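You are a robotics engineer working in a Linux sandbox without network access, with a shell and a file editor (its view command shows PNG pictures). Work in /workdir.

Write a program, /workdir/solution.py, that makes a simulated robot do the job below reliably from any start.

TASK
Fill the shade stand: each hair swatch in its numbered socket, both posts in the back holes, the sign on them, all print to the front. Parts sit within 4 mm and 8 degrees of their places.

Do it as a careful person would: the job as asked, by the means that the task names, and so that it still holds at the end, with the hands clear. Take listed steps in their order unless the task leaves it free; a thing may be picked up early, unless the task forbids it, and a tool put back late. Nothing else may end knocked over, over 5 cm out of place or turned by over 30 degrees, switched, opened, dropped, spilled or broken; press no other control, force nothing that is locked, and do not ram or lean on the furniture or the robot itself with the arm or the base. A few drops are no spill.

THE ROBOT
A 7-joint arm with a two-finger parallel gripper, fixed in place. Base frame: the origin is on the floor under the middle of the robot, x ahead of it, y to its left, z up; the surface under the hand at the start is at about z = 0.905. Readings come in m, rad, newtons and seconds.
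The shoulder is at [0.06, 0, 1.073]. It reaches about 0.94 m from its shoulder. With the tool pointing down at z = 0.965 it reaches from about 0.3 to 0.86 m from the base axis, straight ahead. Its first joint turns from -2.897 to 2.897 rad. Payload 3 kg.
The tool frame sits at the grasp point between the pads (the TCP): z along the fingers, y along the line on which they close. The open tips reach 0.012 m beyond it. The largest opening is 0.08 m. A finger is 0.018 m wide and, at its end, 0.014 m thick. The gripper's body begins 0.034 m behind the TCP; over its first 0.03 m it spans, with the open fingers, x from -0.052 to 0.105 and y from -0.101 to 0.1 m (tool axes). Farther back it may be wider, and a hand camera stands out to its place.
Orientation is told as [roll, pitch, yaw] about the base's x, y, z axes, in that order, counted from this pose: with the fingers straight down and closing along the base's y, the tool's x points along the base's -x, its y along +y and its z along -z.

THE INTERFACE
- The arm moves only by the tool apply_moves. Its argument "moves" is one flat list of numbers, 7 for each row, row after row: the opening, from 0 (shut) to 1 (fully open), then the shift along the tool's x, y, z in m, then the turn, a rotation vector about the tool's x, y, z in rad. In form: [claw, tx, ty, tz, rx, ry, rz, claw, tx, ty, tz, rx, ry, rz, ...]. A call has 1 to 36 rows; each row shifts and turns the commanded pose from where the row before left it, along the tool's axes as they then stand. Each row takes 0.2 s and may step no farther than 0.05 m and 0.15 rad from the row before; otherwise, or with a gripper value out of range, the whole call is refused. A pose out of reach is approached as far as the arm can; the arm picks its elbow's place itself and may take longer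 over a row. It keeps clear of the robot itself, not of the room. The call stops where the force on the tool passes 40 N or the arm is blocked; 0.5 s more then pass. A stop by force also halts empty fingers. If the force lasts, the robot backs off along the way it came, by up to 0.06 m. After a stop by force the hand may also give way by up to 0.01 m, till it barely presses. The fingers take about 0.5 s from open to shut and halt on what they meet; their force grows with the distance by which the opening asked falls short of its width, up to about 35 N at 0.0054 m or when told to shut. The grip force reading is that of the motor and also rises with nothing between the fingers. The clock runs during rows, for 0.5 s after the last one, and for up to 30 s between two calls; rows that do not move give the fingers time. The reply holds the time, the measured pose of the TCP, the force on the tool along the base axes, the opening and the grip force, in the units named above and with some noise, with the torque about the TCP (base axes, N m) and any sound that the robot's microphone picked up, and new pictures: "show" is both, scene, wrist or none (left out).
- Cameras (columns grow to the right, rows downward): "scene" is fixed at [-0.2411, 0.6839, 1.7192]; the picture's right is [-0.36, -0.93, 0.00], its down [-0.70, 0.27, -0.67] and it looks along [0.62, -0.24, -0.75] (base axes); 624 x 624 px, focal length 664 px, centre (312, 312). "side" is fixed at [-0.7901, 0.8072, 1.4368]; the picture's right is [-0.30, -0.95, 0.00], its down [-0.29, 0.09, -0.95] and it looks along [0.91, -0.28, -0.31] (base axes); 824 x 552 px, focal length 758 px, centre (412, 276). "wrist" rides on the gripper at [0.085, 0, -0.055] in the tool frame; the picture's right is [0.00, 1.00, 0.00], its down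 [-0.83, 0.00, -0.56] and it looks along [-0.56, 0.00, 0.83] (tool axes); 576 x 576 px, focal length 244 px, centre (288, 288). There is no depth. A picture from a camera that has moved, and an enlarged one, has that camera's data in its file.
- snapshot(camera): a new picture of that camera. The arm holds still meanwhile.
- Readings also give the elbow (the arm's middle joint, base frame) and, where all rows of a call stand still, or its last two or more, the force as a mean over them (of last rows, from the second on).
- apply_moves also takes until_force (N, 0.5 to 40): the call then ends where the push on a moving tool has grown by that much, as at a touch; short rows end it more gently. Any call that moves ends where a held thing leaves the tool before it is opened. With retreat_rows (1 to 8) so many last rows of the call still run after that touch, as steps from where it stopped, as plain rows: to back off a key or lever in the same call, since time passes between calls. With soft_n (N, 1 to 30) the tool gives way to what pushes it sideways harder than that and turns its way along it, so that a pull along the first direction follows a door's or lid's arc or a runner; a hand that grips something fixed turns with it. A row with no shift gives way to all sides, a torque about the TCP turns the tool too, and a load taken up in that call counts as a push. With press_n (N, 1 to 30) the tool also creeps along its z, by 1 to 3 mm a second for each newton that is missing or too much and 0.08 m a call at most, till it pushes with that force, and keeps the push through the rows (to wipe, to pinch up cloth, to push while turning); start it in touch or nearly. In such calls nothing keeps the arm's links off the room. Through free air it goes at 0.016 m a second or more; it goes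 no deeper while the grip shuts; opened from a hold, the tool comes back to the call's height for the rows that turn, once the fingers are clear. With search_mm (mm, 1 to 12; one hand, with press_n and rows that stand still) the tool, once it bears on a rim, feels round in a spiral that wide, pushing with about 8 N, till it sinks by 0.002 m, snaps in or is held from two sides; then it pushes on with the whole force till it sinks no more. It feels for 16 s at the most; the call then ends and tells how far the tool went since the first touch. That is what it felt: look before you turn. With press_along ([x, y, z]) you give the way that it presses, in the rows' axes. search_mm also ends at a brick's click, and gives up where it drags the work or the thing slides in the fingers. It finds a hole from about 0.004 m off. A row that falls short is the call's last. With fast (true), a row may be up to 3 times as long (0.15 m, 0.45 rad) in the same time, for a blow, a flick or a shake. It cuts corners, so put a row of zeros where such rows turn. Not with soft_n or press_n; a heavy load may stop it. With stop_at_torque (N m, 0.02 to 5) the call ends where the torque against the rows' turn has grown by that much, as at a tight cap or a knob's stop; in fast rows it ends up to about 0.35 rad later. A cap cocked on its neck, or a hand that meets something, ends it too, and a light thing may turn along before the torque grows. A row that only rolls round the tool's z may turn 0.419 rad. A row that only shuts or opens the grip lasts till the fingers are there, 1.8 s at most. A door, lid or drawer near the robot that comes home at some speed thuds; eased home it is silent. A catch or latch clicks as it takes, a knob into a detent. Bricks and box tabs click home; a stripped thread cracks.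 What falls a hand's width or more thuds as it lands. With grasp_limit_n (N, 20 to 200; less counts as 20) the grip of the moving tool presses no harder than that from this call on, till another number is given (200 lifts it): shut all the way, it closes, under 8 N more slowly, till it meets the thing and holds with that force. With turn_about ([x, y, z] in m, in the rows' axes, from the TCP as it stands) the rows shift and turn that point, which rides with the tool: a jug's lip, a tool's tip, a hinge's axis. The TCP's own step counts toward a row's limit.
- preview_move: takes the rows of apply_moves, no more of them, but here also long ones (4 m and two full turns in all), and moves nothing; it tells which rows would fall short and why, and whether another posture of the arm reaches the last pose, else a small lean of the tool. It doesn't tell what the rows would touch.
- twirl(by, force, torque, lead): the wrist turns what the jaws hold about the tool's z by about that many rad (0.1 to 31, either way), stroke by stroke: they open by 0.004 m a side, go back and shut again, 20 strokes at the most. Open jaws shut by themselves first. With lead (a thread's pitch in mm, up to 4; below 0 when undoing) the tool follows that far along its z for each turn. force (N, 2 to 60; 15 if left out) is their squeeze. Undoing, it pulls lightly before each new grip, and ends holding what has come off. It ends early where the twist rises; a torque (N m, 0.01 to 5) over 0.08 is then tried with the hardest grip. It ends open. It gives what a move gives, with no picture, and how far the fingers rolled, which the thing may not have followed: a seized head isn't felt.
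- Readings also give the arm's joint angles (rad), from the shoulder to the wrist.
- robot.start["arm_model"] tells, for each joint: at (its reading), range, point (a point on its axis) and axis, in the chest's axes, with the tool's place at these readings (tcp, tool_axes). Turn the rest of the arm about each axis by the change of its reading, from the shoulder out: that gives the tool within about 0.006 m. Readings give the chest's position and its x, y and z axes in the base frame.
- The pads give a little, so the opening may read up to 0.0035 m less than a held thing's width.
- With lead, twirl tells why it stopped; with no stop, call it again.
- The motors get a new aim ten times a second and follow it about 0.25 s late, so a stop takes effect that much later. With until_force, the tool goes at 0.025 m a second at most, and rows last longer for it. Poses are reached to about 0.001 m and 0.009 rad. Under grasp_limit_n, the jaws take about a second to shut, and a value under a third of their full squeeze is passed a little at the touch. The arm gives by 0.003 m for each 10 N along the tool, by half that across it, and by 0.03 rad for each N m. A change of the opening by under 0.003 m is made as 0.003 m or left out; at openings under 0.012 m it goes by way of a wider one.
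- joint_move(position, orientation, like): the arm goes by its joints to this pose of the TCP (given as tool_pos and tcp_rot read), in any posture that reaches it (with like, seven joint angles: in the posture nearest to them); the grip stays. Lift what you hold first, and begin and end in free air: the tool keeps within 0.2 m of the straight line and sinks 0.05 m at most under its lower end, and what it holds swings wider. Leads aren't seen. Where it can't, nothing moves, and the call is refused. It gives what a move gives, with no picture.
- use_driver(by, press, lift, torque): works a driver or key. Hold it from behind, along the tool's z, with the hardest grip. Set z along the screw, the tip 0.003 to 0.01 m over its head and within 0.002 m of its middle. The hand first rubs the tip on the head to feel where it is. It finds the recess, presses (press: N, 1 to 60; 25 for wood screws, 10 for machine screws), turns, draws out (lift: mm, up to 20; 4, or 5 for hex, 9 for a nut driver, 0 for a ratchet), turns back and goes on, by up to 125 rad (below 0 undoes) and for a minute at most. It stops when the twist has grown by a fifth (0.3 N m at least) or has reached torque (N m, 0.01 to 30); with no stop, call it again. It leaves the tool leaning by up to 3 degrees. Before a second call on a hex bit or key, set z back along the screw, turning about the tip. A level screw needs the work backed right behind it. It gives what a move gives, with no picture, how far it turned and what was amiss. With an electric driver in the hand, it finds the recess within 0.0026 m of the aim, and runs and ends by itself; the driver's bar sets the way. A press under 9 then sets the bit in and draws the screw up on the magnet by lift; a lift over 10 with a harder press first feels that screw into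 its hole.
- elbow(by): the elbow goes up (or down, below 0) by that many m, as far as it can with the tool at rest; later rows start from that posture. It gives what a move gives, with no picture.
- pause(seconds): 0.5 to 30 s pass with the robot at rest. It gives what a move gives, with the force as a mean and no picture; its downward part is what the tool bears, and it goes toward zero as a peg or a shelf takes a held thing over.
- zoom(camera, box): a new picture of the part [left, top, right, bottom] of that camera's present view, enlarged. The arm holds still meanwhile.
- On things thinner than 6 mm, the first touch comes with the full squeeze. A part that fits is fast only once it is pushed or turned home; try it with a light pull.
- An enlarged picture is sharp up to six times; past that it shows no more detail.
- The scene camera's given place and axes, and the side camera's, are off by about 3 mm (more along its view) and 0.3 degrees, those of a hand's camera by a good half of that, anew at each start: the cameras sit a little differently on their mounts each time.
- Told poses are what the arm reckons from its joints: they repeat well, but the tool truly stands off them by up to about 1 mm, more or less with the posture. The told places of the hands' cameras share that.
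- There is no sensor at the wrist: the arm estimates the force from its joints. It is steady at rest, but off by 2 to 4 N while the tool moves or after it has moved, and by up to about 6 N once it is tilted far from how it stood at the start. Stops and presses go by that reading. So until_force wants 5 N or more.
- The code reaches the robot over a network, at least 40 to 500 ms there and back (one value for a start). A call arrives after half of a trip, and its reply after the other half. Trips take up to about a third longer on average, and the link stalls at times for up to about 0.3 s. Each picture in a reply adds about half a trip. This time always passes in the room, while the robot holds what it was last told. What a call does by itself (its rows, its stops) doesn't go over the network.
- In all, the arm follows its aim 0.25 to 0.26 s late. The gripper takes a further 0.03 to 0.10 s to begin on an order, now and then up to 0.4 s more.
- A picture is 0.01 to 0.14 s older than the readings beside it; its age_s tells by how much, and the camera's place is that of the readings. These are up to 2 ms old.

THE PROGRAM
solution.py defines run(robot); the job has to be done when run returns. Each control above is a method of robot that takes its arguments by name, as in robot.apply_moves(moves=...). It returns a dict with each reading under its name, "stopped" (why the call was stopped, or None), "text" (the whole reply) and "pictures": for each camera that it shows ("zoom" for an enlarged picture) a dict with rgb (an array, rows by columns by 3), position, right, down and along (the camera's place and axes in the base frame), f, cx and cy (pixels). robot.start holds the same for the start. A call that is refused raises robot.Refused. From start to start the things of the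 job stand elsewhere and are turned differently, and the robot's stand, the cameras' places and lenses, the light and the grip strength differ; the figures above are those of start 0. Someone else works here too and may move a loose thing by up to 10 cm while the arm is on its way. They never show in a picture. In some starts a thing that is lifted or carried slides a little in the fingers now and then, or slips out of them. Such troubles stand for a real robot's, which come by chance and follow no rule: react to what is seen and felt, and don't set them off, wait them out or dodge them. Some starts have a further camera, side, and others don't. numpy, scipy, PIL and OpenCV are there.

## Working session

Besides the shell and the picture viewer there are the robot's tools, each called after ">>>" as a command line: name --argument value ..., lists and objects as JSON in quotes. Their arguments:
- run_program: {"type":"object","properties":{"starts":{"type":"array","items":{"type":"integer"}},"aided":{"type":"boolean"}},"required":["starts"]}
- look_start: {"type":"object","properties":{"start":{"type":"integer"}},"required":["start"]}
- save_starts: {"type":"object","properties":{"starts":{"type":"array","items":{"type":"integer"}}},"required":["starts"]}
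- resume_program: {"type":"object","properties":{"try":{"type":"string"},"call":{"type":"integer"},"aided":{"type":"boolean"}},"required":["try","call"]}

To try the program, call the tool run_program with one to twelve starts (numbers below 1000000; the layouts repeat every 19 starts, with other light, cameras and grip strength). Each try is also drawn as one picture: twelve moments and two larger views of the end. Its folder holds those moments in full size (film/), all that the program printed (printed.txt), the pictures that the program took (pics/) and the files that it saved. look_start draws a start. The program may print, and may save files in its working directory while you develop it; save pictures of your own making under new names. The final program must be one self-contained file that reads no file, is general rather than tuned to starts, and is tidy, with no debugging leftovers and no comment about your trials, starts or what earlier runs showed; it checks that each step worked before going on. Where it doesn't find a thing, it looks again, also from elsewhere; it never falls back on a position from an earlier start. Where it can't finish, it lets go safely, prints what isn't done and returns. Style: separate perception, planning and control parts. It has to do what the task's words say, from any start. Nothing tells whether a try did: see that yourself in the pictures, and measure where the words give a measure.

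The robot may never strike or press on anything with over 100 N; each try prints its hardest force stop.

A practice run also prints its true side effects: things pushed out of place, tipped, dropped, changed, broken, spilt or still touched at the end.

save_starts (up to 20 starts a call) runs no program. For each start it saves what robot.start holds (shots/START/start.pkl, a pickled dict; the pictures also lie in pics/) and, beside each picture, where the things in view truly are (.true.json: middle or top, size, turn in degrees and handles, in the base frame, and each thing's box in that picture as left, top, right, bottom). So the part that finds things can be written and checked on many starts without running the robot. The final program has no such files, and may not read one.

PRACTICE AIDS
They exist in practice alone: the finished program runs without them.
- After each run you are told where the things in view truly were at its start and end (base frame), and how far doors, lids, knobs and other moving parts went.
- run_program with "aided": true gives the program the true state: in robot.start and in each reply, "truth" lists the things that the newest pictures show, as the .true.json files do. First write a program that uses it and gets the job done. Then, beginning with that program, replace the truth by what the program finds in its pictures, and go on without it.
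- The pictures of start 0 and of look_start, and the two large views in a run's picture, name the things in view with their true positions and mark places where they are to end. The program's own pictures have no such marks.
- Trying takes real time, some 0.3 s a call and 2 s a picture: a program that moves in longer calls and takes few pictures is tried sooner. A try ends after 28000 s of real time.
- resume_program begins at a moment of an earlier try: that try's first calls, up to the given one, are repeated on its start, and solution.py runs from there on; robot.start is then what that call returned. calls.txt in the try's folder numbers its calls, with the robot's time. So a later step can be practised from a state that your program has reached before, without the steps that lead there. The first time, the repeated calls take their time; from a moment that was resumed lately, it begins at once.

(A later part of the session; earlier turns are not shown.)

View /workdir/runs/026_start40/film.png

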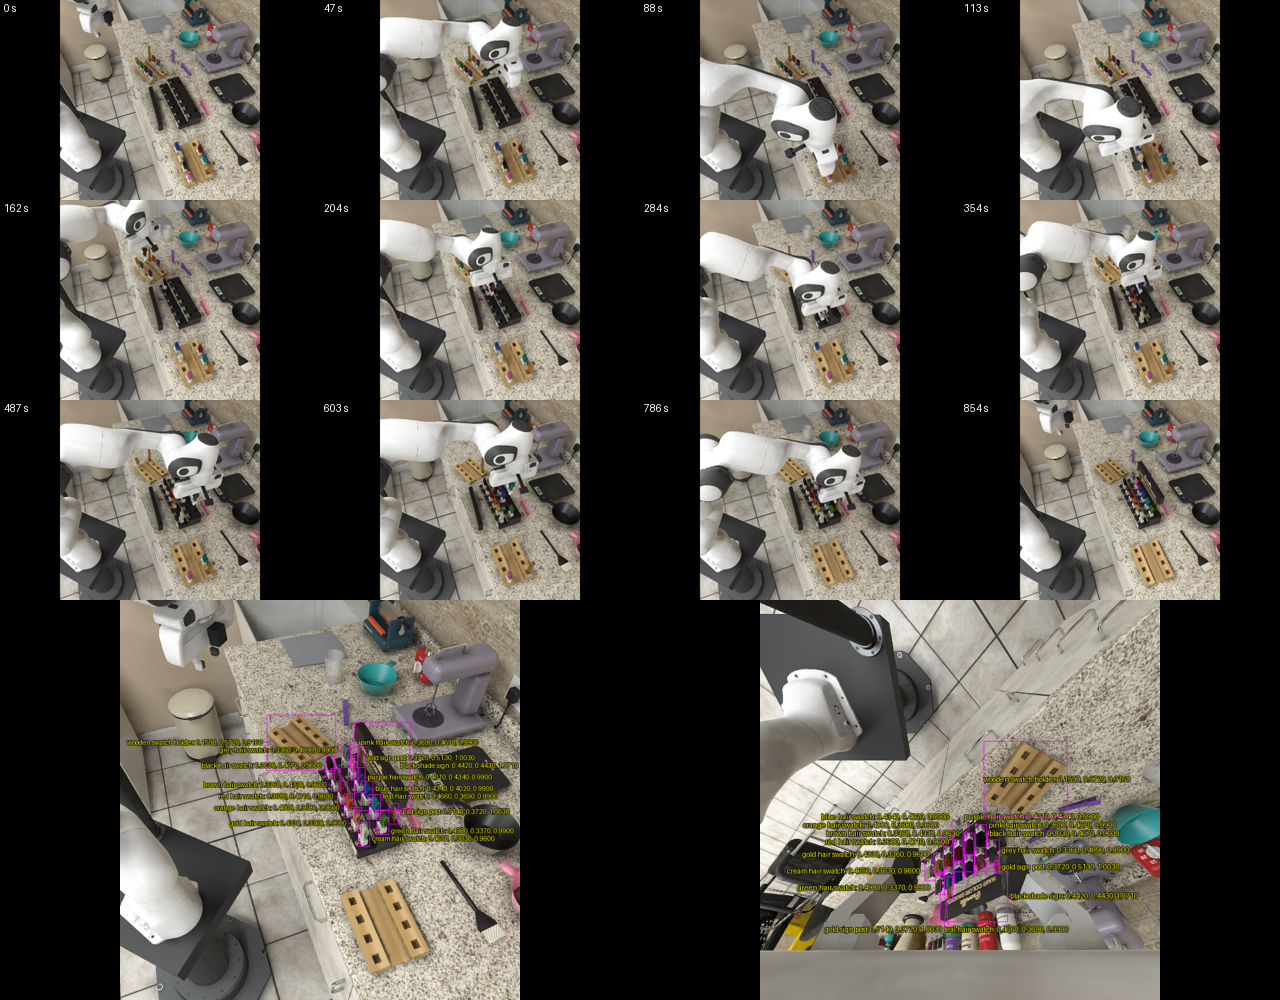

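>>> run_program --starts '[49,50,51,53,54,55,56,57,1234,77777]'

```text
start 49: the program ran to its end; ended at 764 s after 493 calls; force stops 0; side effects: none; picture: runs/027_start49/film.png
truly, at the start (base frame, m): black hair swatch middle [0.55, 0.113, 0.952], turned -71.0 degrees; brown hair swatch middle [0.199, 0.55, 0.952], turned -37.0 degrees; red hair swatch middle [0.621, 0.184, 0.952], turned -71.0 degrees; orange hair swatch middle [0.218, 0.648, 0.952], turned -37.0 degrees; gold hair swatch middle [0.128, 0.602, 0.952], turned -37.0 degrees; cream hair swatch middle [0.536, 0.154, 0.952], turned -71.0 degrees; grey hair swatch middle [0.253, 0.622, 0.952], turned -37.0 degrees; pink hair swatch middle [0.565, 0.071, 0.952], turned -71.0 degrees; purple hair swatch middle [0.234, 0.523, 0.952], turned -37.0 degrees; blue hair swatch middle [0.522, 0.196, 0.952], turned -71.0 degrees; teal hair swatch middle [0.635, 0.142, 0.952], turned -71.0 degrees; green hair swatch middle [0.164, 0.576, 0.952], turned -37.0 degrees; gold sign post middle [0.182, 0.674, 0.972], turned -37.0 degrees; gold sign post middle [0.65, 0.1, 0.972], turned -71.0 degrees; black shade sign middle [0.315, 0.334, 0.93], turned -38.0 degrees; wooden swatch holder middle [0.208, 0.599, 0.916], turned -37.0 degrees
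truly, at the end (base frame, m): black hair swatch middle [0.304, 0.466, 0.96], turned -44.0 degrees; brown hair swatch middle [0.336, 0.434, 0.96], turned -45.0 degrees; red hair swatch middle [0.368, 0.401, 0.96], turned -45.0 degrees; orange hair swatch middle [0.4, 0.369, 0.96], turned -45.0 degrees; gold hair swatch middle [0.433, 0.337, 0.96], turned -45.0 degrees; cream hair swatch middle [0.466, 0.304, 0.96], turned -45.0 degrees; grey hair swatch middle [0.336, 0.5, 0.99], turned -45.0 degrees; pink hair swatch middle [0.369, 0.467, 0.99], turned -45.0 degrees; purple hair swatch middle [0.401, 0.434, 0.99], turned -45.0 degrees; blue hair swatch middle [0.434, 0.402, 0.99], turned -45.0 degrees; teal hair swatch middle [0.466, 0.37, 0.99], turned -45.0 degrees; green hair swatch middle [0.499, 0.337, 0.99], turned -45.0 degrees; gold sign post middle [0.371, 0.514, 1.003], turned -45.0 degrees; gold sign post middle [0.513, 0.372, 1.003], turned -135.0 degrees; black shade sign middle [0.442, 0.443, 1.071], turned -45.0 degrees; wooden swatch holder middle [0.209, 0.599, 0.916], turned -37.0 degrees
The stand is filled.

start 50: the program ran to its end; ended at 718 s after 483 calls; force stops 0; side effects: none; picture: runs/027_start50/film.png
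truly, at the start (base frame, m): black hair swatch middle [0.529, 0.161, 0.952], turned -28.0 degrees; brown hair swatch middle [0.139, 0.591, 0.952], turned -34.0 degrees; red hair swatch middle [0.532, 0.261, 0.952], turned -28.0 degrees; orange hair swatch middle [0.153, 0.691, 0.952], turned -34.0 degrees; gold hair swatch middle [0.066, 0.64, 0.952], turned -34.0 degrees; cream hair swatch middle [0.49, 0.182, 0.952], turned -28.0 degrees; grey hair swatch middle [0.19, 0.666, 0.952], turned -34.0 degrees; pink hair swatch middle [0.568, 0.141, 0.952], turned -28.0 degrees; purple hair swatch middle [0.176, 0.567, 0.952], turned -34.0 degrees; blue hair swatch middle [0.451, 0.202, 0.952], turned -28.0 degrees; teal hair swatch middle [0.571, 0.241, 0.952], turned -28.0 degrees; green hair swatch middle [0.103, 0.616, 0.952], turned -34.0 degrees; gold sign post middle [0.116, 0.715, 0.972], turned -34.0 degrees; gold sign post middle [0.61, 0.221, 0.972], turned -28.0 degrees; black shade sign middle [0.315, 0.349, 0.93], turned -34.0 degrees; black shade stand middle [0.374, 0.445, 0.935], turned -45.0 degrees
truly, at the end (base frame, m): black hair swatch middle [0.268, 0.501, 0.96], turned -45.0 degrees; brown hair swatch middle [0.3, 0.469, 0.96], turned -45.0 degrees; red hair swatch middle [0.333, 0.436, 0.96], turned -45.0 degrees; orange hair swatch middle [0.365, 0.403, 0.96], turned -45.0 degrees; gold hair swatch middle [0.398, 0.371, 0.96], turned -45.0 degrees; cream hair swatch middle [0.43, 0.338, 0.96], turned -45.0 degrees; grey hair swatch middle [0.301, 0.535, 0.99], turned -45.0 degrees; pink hair swatch middle [0.333, 0.502, 0.99], turned -45.0 degrees; purple hair swatch middle [0.366, 0.469, 0.99], turned -45.0 degrees; blue hair swatch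 middle [0.398, 0.437, 0.99], turned -45.0 degrees; teal hair swatch middle [0.431, 0.405, 0.99], turned -45.0 degrees; green hair swatch middle [0.463, 0.372, 0.99], turned -45.0 degrees; gold sign post middle [0.337, 0.549, 1.003], turned 135.0 degrees; gold sign post middle [0.478, 0.408, 1.003], turned 135.0 degrees; black shade sign middle [0.407, 0.479, 1.071], turned -45.0 degrees; black shade stand middle [0.374, 0.445, 0.935], turned -45.0 degrees
truly, parts that move: first purple clip jaw turns from 0 (shut) to 28 (open) degrees: -0 at the start, -0 to -0 on the way, -0 at the end
The stand is filled.

start 51: the program ran to its end; ended at 885 s after 560 calls; force stops 0; side effects: none; picture: runs/027_start51/film.png
truly, at the start (base frame, m): black hair swatch middle [0.589, 0.218, 0.952], turned -49.0 degrees; brown hair swatch middle [0.15, 0.588, 0.952], turned -51.0 degrees; red hair swatch middle [0.627, 0.31, 0.952], turned -49.0 degrees; orange hair swatch middle [0.193, 0.679, 0.952], turned -51.0 degrees; gold hair swatch middle [0.095, 0.656, 0.952], turned -51.0 degrees; cream hair swatch middle [0.56, 0.251, 0.952], turned -49.0 degrees; grey hair swatch middle [0.22, 0.644, 0.952], turned -51.0 degrees; pink hair swatch middle [0.618, 0.185, 0.952], turned -49.0 degrees; purple hair swatch middle [0.178, 0.554, 0.952], turned -51.0 degrees; blue hair swatch middle [0.531, 0.284, 0.952], turned -49.0 degrees; teal hair swatch middle [0.656, 0.277, 0.952], turned -49.0 degrees; green hair swatch middle [0.123, 0.622, 0.952], turned -51.0 degrees; gold sign post middle [0.165, 0.713, 0.972], turned -51.0 degrees; gold sign post middle [0.685, 0.244, 0.972], turned -49.0 degrees; black shade sign middle [0.327, 0.362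, 0.93], turned -45.0 degrees; black shade stand middle [0.409, 0.48, 0.935], turned -45.0 degrees
truly, at the end (base frame, m): black hair swatch middle [0.303, 0.537, 0.96], turned -45.0 degrees; brown hair swatch middle [0.336, 0.505, 0.96], turned -45.0 degrees; red hair swatch middle [0.368, 0.472, 0.96], turned -45.0 degrees; orange hair swatch middle [0.4, 0.439, 0.96], turned -45.0 degrees; gold hair swatch middle [0.433, 0.407, 0.96], turned -45.0 degrees; cream hair swatch middle [0.465, 0.374, 0.96], turned -45.0 degrees; grey hair swatch middle [0.336, 0.57, 0.99], turned -45.0 degrees; pink hair swatch middle [0.369, 0.538, 0.99], turned -45.0 degrees; purple hair swatch middle [0.401, 0.506, 0.99], turned -45.0 degrees; blue hair swatch middle [0.433, 0.472, 0.99], turned -45.0 degrees; teal hair swatch middle [0.466, 0.44, 0.99], turned -45.0 degrees; green hair swatch middle [0.499, 0.407, 0.99], turned -45.0 degrees; gold sign post middle [0.372, 0.584, 1.003], turned 45.0 degrees; gold sign post middle [0.513, 0.443, 1.003], turned 135.0 degrees; black shade sign middle [0.442, 0.513, 1.071], turned -45.0 degrees; black shade stand middle [0.409, 0.48, 0.935], turned -45.0 degrees
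truly, parts that move: first purple clip jaw turns from 0 (shut) to 28 (open) degrees: -0 at the start, -0 to -0 on the way, -0 at the end
left post: it slipped out of the fingers.
The stand is filled.

start 53: the program ran to its end; ended at 725 s after 490 calls; force stops 0; side effects: none; picture: runs/027_start53/film.png
truly, at the start (base frame, m): black hair swatch middle [0.583, 0.305, 0.952], turned -37.0 degrees; brown hair swatch middle [0.167, 0.68, 0.952], turned -23.0 degrees; red hair swatch middle [0.602, 0.403, 0.952], turned -37.0 degrees; orange hair swatch middle [0.161, 0.78, 0.952], turned -23.0 degrees; gold hair swatch middle [0.086, 0.713, 0.952], turned -23.0 degrees; cream hair swatch middle [0.548, 0.332, 0.952], turned -37.0 degrees; grey hair swatch middle [0.201, 0.763, 0.952], turned -23.0 degrees; pink hair swatch middle [0.618, 0.279, 0.952], turned -37.0 degrees; purple hair swatch middle [0.207, 0.663, 0.952], turned -23.0 degrees; blue hair swatch middle [0.512, 0.358, 0.952], turned -37.0 degrees; teal hair swatch middle [0.637, 0.377, 0.952], turned -37.0 degrees; green hair swatch middle [0.126, 0.696, 0.952], turned -23.0 degrees; gold sign post middle [0.12, 0.796, 0.972], turned -23.0 degrees; gold sign post middle [0.672, 0.35, 0.972], turned -37.0 degrees; black shade sign middle [0.3, 0.467, 0.93], turned -48.0 degrees; wooden swatch holder middle [0.164, 0.73, 0.916], turned -23.0 degrees
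truly, at the end (base frame, m): black hair swatch middle [0.303, 0.608, 0.96], turned -45.0 degrees; brown hair swatch middle [0.336, 0.576, 0.96], turned -45.0 degrees; red hair swatch middle [0.368, 0.543, 0.96], turned -45.0 degrees; orange hair swatch middle [0.401, 0.511, 0.96], turned -45.0 degrees; gold hair swatch middle [0.433, 0.478, 0.96], turned -45.0 degrees; cream hair swatch middle [0.466, 0.445, 0.96], turned -45.0 degrees; grey hair swatch middle [0.336, 0.641, 0.99], turned -45.0 degrees; pink hair swatch middle [0.369, 0.609, 0.99], turned -45.0 degrees; purple hair swatch middle [0.401, 0.576, 0.99], turned -45.0 degrees; blue hair swatch middle [0.434, 0.544, 0.99], turned -45.0 degrees; teal hair swatch middle [0.466, 0.511, 0.99], turned -45.0 degrees; green hair swatch middle [0.499, 0.479, 0.99], turned -45.0 degrees; gold sign post middle [0.372, 0.656, 1.003], turned 135.0 degrees; gold sign post middle [0.513, 0.514, 1.003], turned 135.0 degrees; black shade sign middle [0.443, 0.585, 1.071], turned -45.0 degrees; wooden swatch holder middle [0.164, 0.73, 0.916], turned -23.0 degrees
The stand is filled.

start 54: the program ran to its end; ended at 689 s after 493 calls; force stops 0; side effects: none; picture: runs/027_start54/film.png
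truly, at the start (base frame, m): black hair swatch middle [0.543, 0.154, 0.952], turned -34.0 degrees; brown hair swatch middle [0.122, 0.541, 0.952], turned -55.0 degrees; red hair swatch middle [0.556, 0.254, 0.952], turned -34.0 degrees; orange hair swatch middle [0.17, 0.629, 0.952], turned -55.0 degrees; gold hair swatch middle [0.071, 0.613, 0.952], turned -55.0 degrees; cream hair swatch middle [0.506, 0.179, 0.952], turned -34.0 degrees; grey hair swatch middle [0.195, 0.593, 0.952], turned -55.0 degrees; pink hair swatch middle [0.579, 0.13, 0.952], turned -34.0 degrees; purple hair swatch middle [0.147, 0.505, 0.952], turned -55.0 degrees; blue hair swatch middle [0.47, 0.203, 0.952], turned -34.0 degrees; teal hair swatch middle [0.593, 0.229, 0.952], turned -34.0 degrees; green hair swatch middle [0.096, 0.577, 0.952], turned -55.0 degrees; gold sign post middle [0.144, 0.665, 0.972], turned -55.0 degrees; gold sign post middle [0.629, 0.204, 0.972], turned -34.0 degrees; black shade sign middle [0.271, 0.281, 0.93], turned -43.0 degrees; black shade stand middle [0.339, 0.409, 0.935], turned -45.0 degrees
truly, at the end (base frame, m): black hair swatch middle [0.232, 0.466, 0.96], turned -44.0 degrees; brown hair swatch middle [0.265, 0.434, 0.96], turned -45.0 degrees; red hair swatch middle [0.298, 0.402, 0.96], turned -45.0 degrees; orange hair swatch middle [0.33, 0.368, 0.96], turned -45.0 degrees; gold hair swatch middle [0.362, 0.336, 0.96], turned -45.0 degrees; cream hair swatch middle [0.395, 0.304, 0.96], turned -45.0 degrees; grey hair swatch middle [0.266, 0.499, 0.99], turned -45.0 degrees; pink hair swatch middle [0.298, 0.467, 0.99], turned -45.0 degrees; purple hair swatch middle [0.33, 0.434, 0.99], turned -45.0 degrees; blue hair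 swatch middle [0.363, 0.402, 0.99], turned -45.0 degrees; teal hair swatch middle [0.396, 0.369, 0.99], turned -45.0 degrees; green hair swatch middle [0.428, 0.337, 0.99], turned -45.0 degrees; gold sign post middle [0.301, 0.514, 1.003], turned -45.0 degrees; gold sign post middle [0.442, 0.372, 1.003], turned 135.0 degrees; black shade sign middle [0.373, 0.443, 1.071], turned -45.0 degrees; black shade stand middle [0.339, 0.41, 0.935], turned -45.0 degrees
The stand is filled.

start 55: the program ran to its end; ended at 728 s after 500 calls; force stops 0; side effects: none; picture: runs/027_start55/film.png
truly, at the start (base frame, m): black hair swatch middle [0.666, 0.18, 0.952], turned -44.0 degrees; brown hair swatch middle [0.174, 0.581, 0.952], turned -56.0 degrees; red hair swatch middle [0.697, 0.275, 0.952], turned -44.0 degrees; orange hair swatch middle [0.224, 0.667, 0.952], turned -56.0 degrees; gold hair swatch middle [0.125, 0.654, 0.952], turned -56.0 degrees; cream hair swatch middle [0.634, 0.211, 0.952], turned -44.0 degrees; grey hair swatch middle [0.249, 0.631, 0.952], turned -56.0 degrees; pink hair swatch middle [0.697, 0.149, 0.952], turned -44.0 degrees; purple hair swatch middle [0.199, 0.544, 0.952], turned -56.0 degrees; blue hair swatch middle [0.602, 0.241, 0.952], turned -44.0 degrees; teal hair swatch middle [0.728, 0.245, 0.952], turned -44.0 degrees; green hair swatch middle [0.15, 0.617, 0.952], turned -56.0 degrees; gold sign post middle [0.2, 0.704, 0.972], turned -56.0 degrees; gold sign post middle [0.76, 0.214, 0.972], turned -44.0 degrees; black shade sign middle [0.396, 0.317, 0.93], turned -34.0 degrees; wooden swatch holder middle [0.199, 0.624, 0.916], turned -56.0 degrees
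truly, at the end (base frame, m): black hair swatch middle [0.338, 0.502, 0.96], turned -45.0 degrees; brown hair swatch middle [0.371, 0.469, 0.96], turned -45.0 degrees; red hair swatch middle [0.404, 0.436, 0.96], turned -45.0 degrees; orange hair swatch middle [0.436, 0.404, 0.96], turned -45.0 degrees; gold hair swatch middle [0.469, 0.372, 0.96], turned -45.0 degrees; cream hair swatch middle [0.502, 0.339, 0.96], turned -45.0 degrees; grey hair swatch middle [0.372, 0.535, 0.99], turned -45.0 degrees; pink hair swatch middle [0.404, 0.502, 0.99], turned -45.0 degrees; purple hair swatch middle [0.438, 0.47, 0.99], turned -45.0 degrees; blue hair swatch middle [0.469, 0.438, 0.99], turned -45.0 degrees; teal hair swatch middle [0.502, 0.405, 0.99], turned -45.0 degrees; green hair swatch middle [0.535, 0.372, 0.99], turned -45.0 degrees; gold sign post middle [0.407, 0.549, 1.003], turned -46.0 degrees; gold sign post middle [0.549, 0.407, 1.003], turned -45.0 degrees; black shade sign middle [0.478, 0.478, 1.071], turned -45.0 degrees; wooden swatch holder middle [0.199, 0.624, 0.916], turned -56.0 degrees
The stand is filled.

start 56: the program ran to its end; ended at 796 s after 488 calls; force stops 0; side effects: none; picture: runs/027_start56/film.png
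truly, at the start (base frame, m): black hair swatch middle [0.638, 0.081, 0.952], turned -37.0 degrees; brown hair swatch middle [0.178, 0.524, 0.952], turned -54.0 degrees; red hair swatch middle [0.656, 0.179, 0.952], turned -37.0 degrees; orange hair swatch middle [0.226, 0.613, 0.952], turned -54.0 degrees; gold hair swatch middle [0.127, 0.596, 0.952], turned -54.0 degrees; cream hair swatch middle [0.602, 0.107, 0.952], turned -37.0 degrees; grey hair swatch middle [0.251, 0.577, 0.952], turned -54.0 degrees; pink hair swatch middle [0.673, 0.054, 0.952], turned -37.0 degrees; purple hair swatch middle [0.204, 0.489, 0.952], turned -54.0 degrees; blue hair swatch middle [0.567, 0.133, 0.952], turned -37.0 degrees; teal hair swatch middle [0.692, 0.153, 0.952], turned -37.0 degrees; green hair swatch middle [0.153, 0.56, 0.952], turned -54.0 degrees; gold sign post middle [0.2, 0.648, 0.972], turned -54.0 degrees; gold sign post middle [0.727, 0.126, 0.972], turned -37.0 degrees; black shade sign middle [0.397, 0.255, 0.93], turned -39.0 degrees; wooden swatch holder middle [0.647, 0.13, 0.916], turned -37.0 degrees
truly, at the end (base frame, m): black hair swatch middle [0.339, 0.43, 0.96], turned -45.0 degrees; brown hair swatch middle [0.371, 0.398, 0.96], turned -46.0 degrees; red hair swatch middle [0.404, 0.366, 0.96], turned -45.0 degrees; orange hair swatch middle [0.436, 0.333, 0.96], turned -45.0 degrees; gold hair swatch middle [0.469, 0.3, 0.96], turned -45.0 degrees; cream hair swatch middle [0.502, 0.268, 0.96], turned -45.0 degrees; grey hair swatch middle [0.372, 0.463, 0.99], turned -45.0 degrees; pink hair swatch middle [0.405, 0.431, 0.99], turned -45.0 degrees; purple hair swatch middle [0.437, 0.399, 0.99], turned -45.0 degrees; blue hair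 swatch middle [0.47, 0.367, 0.99], turned -45.0 degrees; teal hair swatch middle [0.502, 0.334, 0.99], turned -45.0 degrees; green hair swatch middle [0.535, 0.301, 0.99], turned -45.0 degrees; gold sign post middle [0.407, 0.478, 1.003], turned -45.0 degrees; gold sign post middle [0.549, 0.337, 1.003], turned 135.0 degrees; black shade sign middle [0.478, 0.408, 1.071], turned -45.0 degrees; wooden swatch holder middle [0.647, 0.13, 0.916], turned -37.0 degrees
The stand is filled.

start 57: the program ran to its end; ended at 883 s after 482 calls; force stops 0; side effects: none; picture: runs/027_start57/film.png
truly, at the start (base frame, m): black hair swatch middle [0.605, 0.218, 0.952], turned -45.0 degrees; brown hair swatch middle [0.186, 0.662, 0.952], turned -31.0 degrees; red hair swatch middle [0.637, 0.313, 0.952], turned -45.0 degrees; orange hair swatch middle [0.194, 0.762, 0.952], turned -31.0 degrees; gold hair swatch middle [0.11, 0.707, 0.952], turned -31.0 degrees; cream hair swatch middle [0.574, 0.249, 0.952], turned -45.0 degrees; grey hair swatch middle [0.232, 0.74, 0.952], turned -31.0 degrees; pink hair swatch middle [0.636, 0.187, 0.952], turned -45.0 degrees; purple hair swatch middle [0.224, 0.64, 0.952], turned -31.0 degrees; blue hair swatch middle [0.543, 0.28, 0.952], turned -45.0 degrees; teal hair swatch middle [0.668, 0.282, 0.952], turned -45.0 degrees; green hair swatch middle [0.148, 0.685, 0.952], turned -31.0 degrees; gold sign post middle [0.156, 0.785, 0.972], turned -31.0 degrees; gold sign post middle [0.7, 0.251, 0.972], turned -45.0 degrees; black shade sign middle [0.319, 0.477, 0.93], turned -40.0 degrees; black shade stand middle [0.445, 0.515, 0.935], turned -45.0 degrees
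truly, at the end (base frame, m): black hair swatch middle [0.339, 0.573, 0.96], turned -45.0 degrees; brown hair swatch middle [0.372, 0.54, 0.96], turned -45.0 degrees; red hair swatch middle [0.403, 0.507, 0.96], turned -45.0 degrees; orange hair swatch middle [0.436, 0.475, 0.96], turned -45.0 degrees; gold hair swatch middle [0.469, 0.442, 0.96], turned -45.0 degrees; cream hair swatch middle [0.501, 0.409, 0.96], turned -45.0 degrees; grey hair swatch middle [0.372, 0.606, 0.99], turned -45.0 degrees; pink hair swatch middle [0.404, 0.573, 0.99], turned -45.0 degrees; purple hair swatch middle [0.437, 0.541, 0.99], turned -45.0 degrees; blue hair swatch middle [0.469, 0.508, 0.99], turned -45.0 degrees; teal hair swatch middle [0.502, 0.475, 0.99], turned -45.0 degrees; green hair swatch middle [0.535, 0.443, 0.99], turned -45.0 degrees; gold sign post middle [0.408, 0.62, 1.003], turned 45.0 degrees; gold sign post middle [0.549, 0.479, 1.003], turned -45.0 degrees; black shade sign middle [0.478, 0.549, 1.071], turned -45.0 degrees; black shade stand middle [0.445, 0.516, 0.935], turned -45.0 degrees
The stand is filled.

start 1234: the program ran to its end; ended at 933 s after 505 calls; force stops 0; side effects: none; picture: runs/027_start1234/film.png
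truly, at the start (base frame, m): black hair swatch middle [0.638, 0.081, 0.952], turned -37.0 degrees; brown hair swatch middle [0.178, 0.524, 0.952], turned -54.0 degrees; red hair swatch middle [0.656, 0.179, 0.952], turned -37.0 degrees; orange hair swatch middle [0.226, 0.613, 0.952], turned -54.0 degrees; gold hair swatch middle [0.127, 0.596, 0.952], turned -54.0 degrees; cream hair swatch middle [0.602, 0.107, 0.952], turned -37.0 degrees; grey hair swatch middle [0.251, 0.577, 0.952], turned -54.0 degrees; pink hair swatch middle [0.673, 0.054, 0.952], turned -37.0 degrees; purple hair swatch middle [0.204, 0.489, 0.952], turned -54.0 degrees; blue hair swatch middle [0.567, 0.133, 0.952], turned -37.0 degrees; teal hair swatch middle [0.692, 0.153, 0.952], turned -37.0 degrees; green hair swatch middle [0.153, 0.56, 0.952], turned -54.0 degrees; gold sign post middle [0.2, 0.648, 0.972], turned -54.0 degrees; gold sign post middle [0.727, 0.126, 0.972], turned -37.0 degrees; black shade sign middle [0.397, 0.255, 0.93], turned -39.0 degrees; wooden swatch holder middle [0.647, 0.13, 0.916], turned -37.0 degrees
truly, at the end (base frame, m): black hair swatch middle [0.339, 0.431, 0.96], turned -45.0 degrees; brown hair swatch middle [0.371, 0.398, 0.96], turned -45.0 degrees; red hair swatch middle [0.404, 0.365, 0.96], turned -44.0 degrees; orange hair swatch middle [0.436, 0.333, 0.96], turned -45.0 degrees; gold hair swatch middle [0.469, 0.3, 0.96], turned -45.0 degrees; cream hair swatch middle [0.501, 0.268, 0.96], turned -45.0 degrees; grey hair swatch middle [0.372, 0.464, 0.99], turned -45.0 degrees; pink hair swatch middle [0.404, 0.432, 0.99], turned -45.0 degrees; purple hair swatch middle [0.436, 0.399, 0.99], turned -45.0 degrees; blue hair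 swatch middle [0.469, 0.366, 0.99], turned -45.0 degrees; teal hair swatch middle [0.502, 0.334, 0.99], turned -45.0 degrees; green hair swatch middle [0.534, 0.302, 0.99], turned -45.0 degrees; gold sign post middle [0.407, 0.478, 1.003], turned -45.0 degrees; gold sign post middle [0.549, 0.336, 1.003], turned 135.0 degrees; black shade sign middle [0.479, 0.407, 1.071], turned -45.0 degrees; wooden swatch holder middle [0.647, 0.13, 0.916], turned -37.0 degrees
The stand is filled.

start 77777: the program ran to its end; ended at 896 s after 534 calls; force stops 0; side effects: none; picture: runs/027_start77777/film.png
truly, at the start (base frame, m): black hair swatch middle [0.489, 0.19, 0.952], turned -29.0 degrees; brown hair swatch middle [0.051, 0.648, 0.952], turned -69.0 degrees; red hair swatch middle [0.494, 0.29, 0.952], turned -29.0 degrees; orange hair swatch middle [0.118, 0.722, 0.952], turned -69.0 degrees; gold hair swatch middle [0.018, 0.73, 0.952], turned -69.0 degrees; cream hair swatch middle [0.451, 0.211, 0.952], turned -29.0 degrees; grey hair swatch middle [0.134, 0.681, 0.952], turned -69.0 degrees; pink hair swatch middle [0.528, 0.169, 0.952], turned -29.0 degrees; purple hair swatch middle [0.067, 0.607, 0.952], turned -69.0 degrees; blue hair swatch middle [0.412, 0.232, 0.952], turned -29.0 degrees; teal hair swatch middle [0.533, 0.269, 0.952], turned -29.0 degrees; green hair swatch middle [0.035, 0.689, 0.952], turned -69.0 degrees; gold sign post middle [0.102, 0.763, 0.972], turned -69.0 degrees; gold sign post middle [0.571, 0.247, 0.972], turned -29.0 degrees; black shade sign middle [0.261, 0.394, 0.93], turned -35.0 degrees; wooden swatch holder middle [0.492, 0.24, 0.916], turned -29.0 degrees
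truly, at the end (base frame, m): black hair swatch middle [0.233, 0.537, 0.96], turned -45.0 degrees; brown hair swatch middle [0.265, 0.504, 0.96], turned -45.0 degrees; red hair swatch middle [0.298, 0.472, 0.96], turned -45.0 degrees; orange hair swatch middle [0.33, 0.44, 0.96], turned -46.0 degrees; gold hair swatch middle [0.362, 0.406, 0.96], turned -45.0 degrees; cream hair swatch middle [0.395, 0.374, 0.96], turned -45.0 degrees; grey hair swatch middle [0.265, 0.57, 0.99], turned -45.0 degrees; pink hair swatch middle [0.298, 0.538, 0.99], turned -45.0 degrees; purple hair swatch middle [0.33, 0.505, 0.99], turned -45.0 degrees; blue hair swatch middle [0.363, 0.472, 0.99], turned -45.0 degrees; teal hair swatch middle [0.395, 0.44, 0.99], turned -45.0 degrees; green hair swatch middle [0.428, 0.407, 0.99], turned -45.0 degrees; gold sign post middle [0.302, 0.584, 1.003], turned -45.0 degrees; gold sign post middle [0.443, 0.443, 1.003], turned -45.0 degrees; black shade sign middle [0.372, 0.513, 1.071], turned -45.0 degrees; wooden swatch holder middle [0.492, 0.24, 0.916], turned -29.0 degrees
sign: it slipped out of the fingers.
The stand is filled.
```

```bash
cd /workdir; cmp solution.py dev/solution_C.py && echo same; python3 -m py_compile solution.py && echo compiles; wc -l solution.py; grep -nE "open\(|pickle|truth|imwrite|imread|\.save\(" solution.py
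```

```text
same
compiles
2048 solution.py
```

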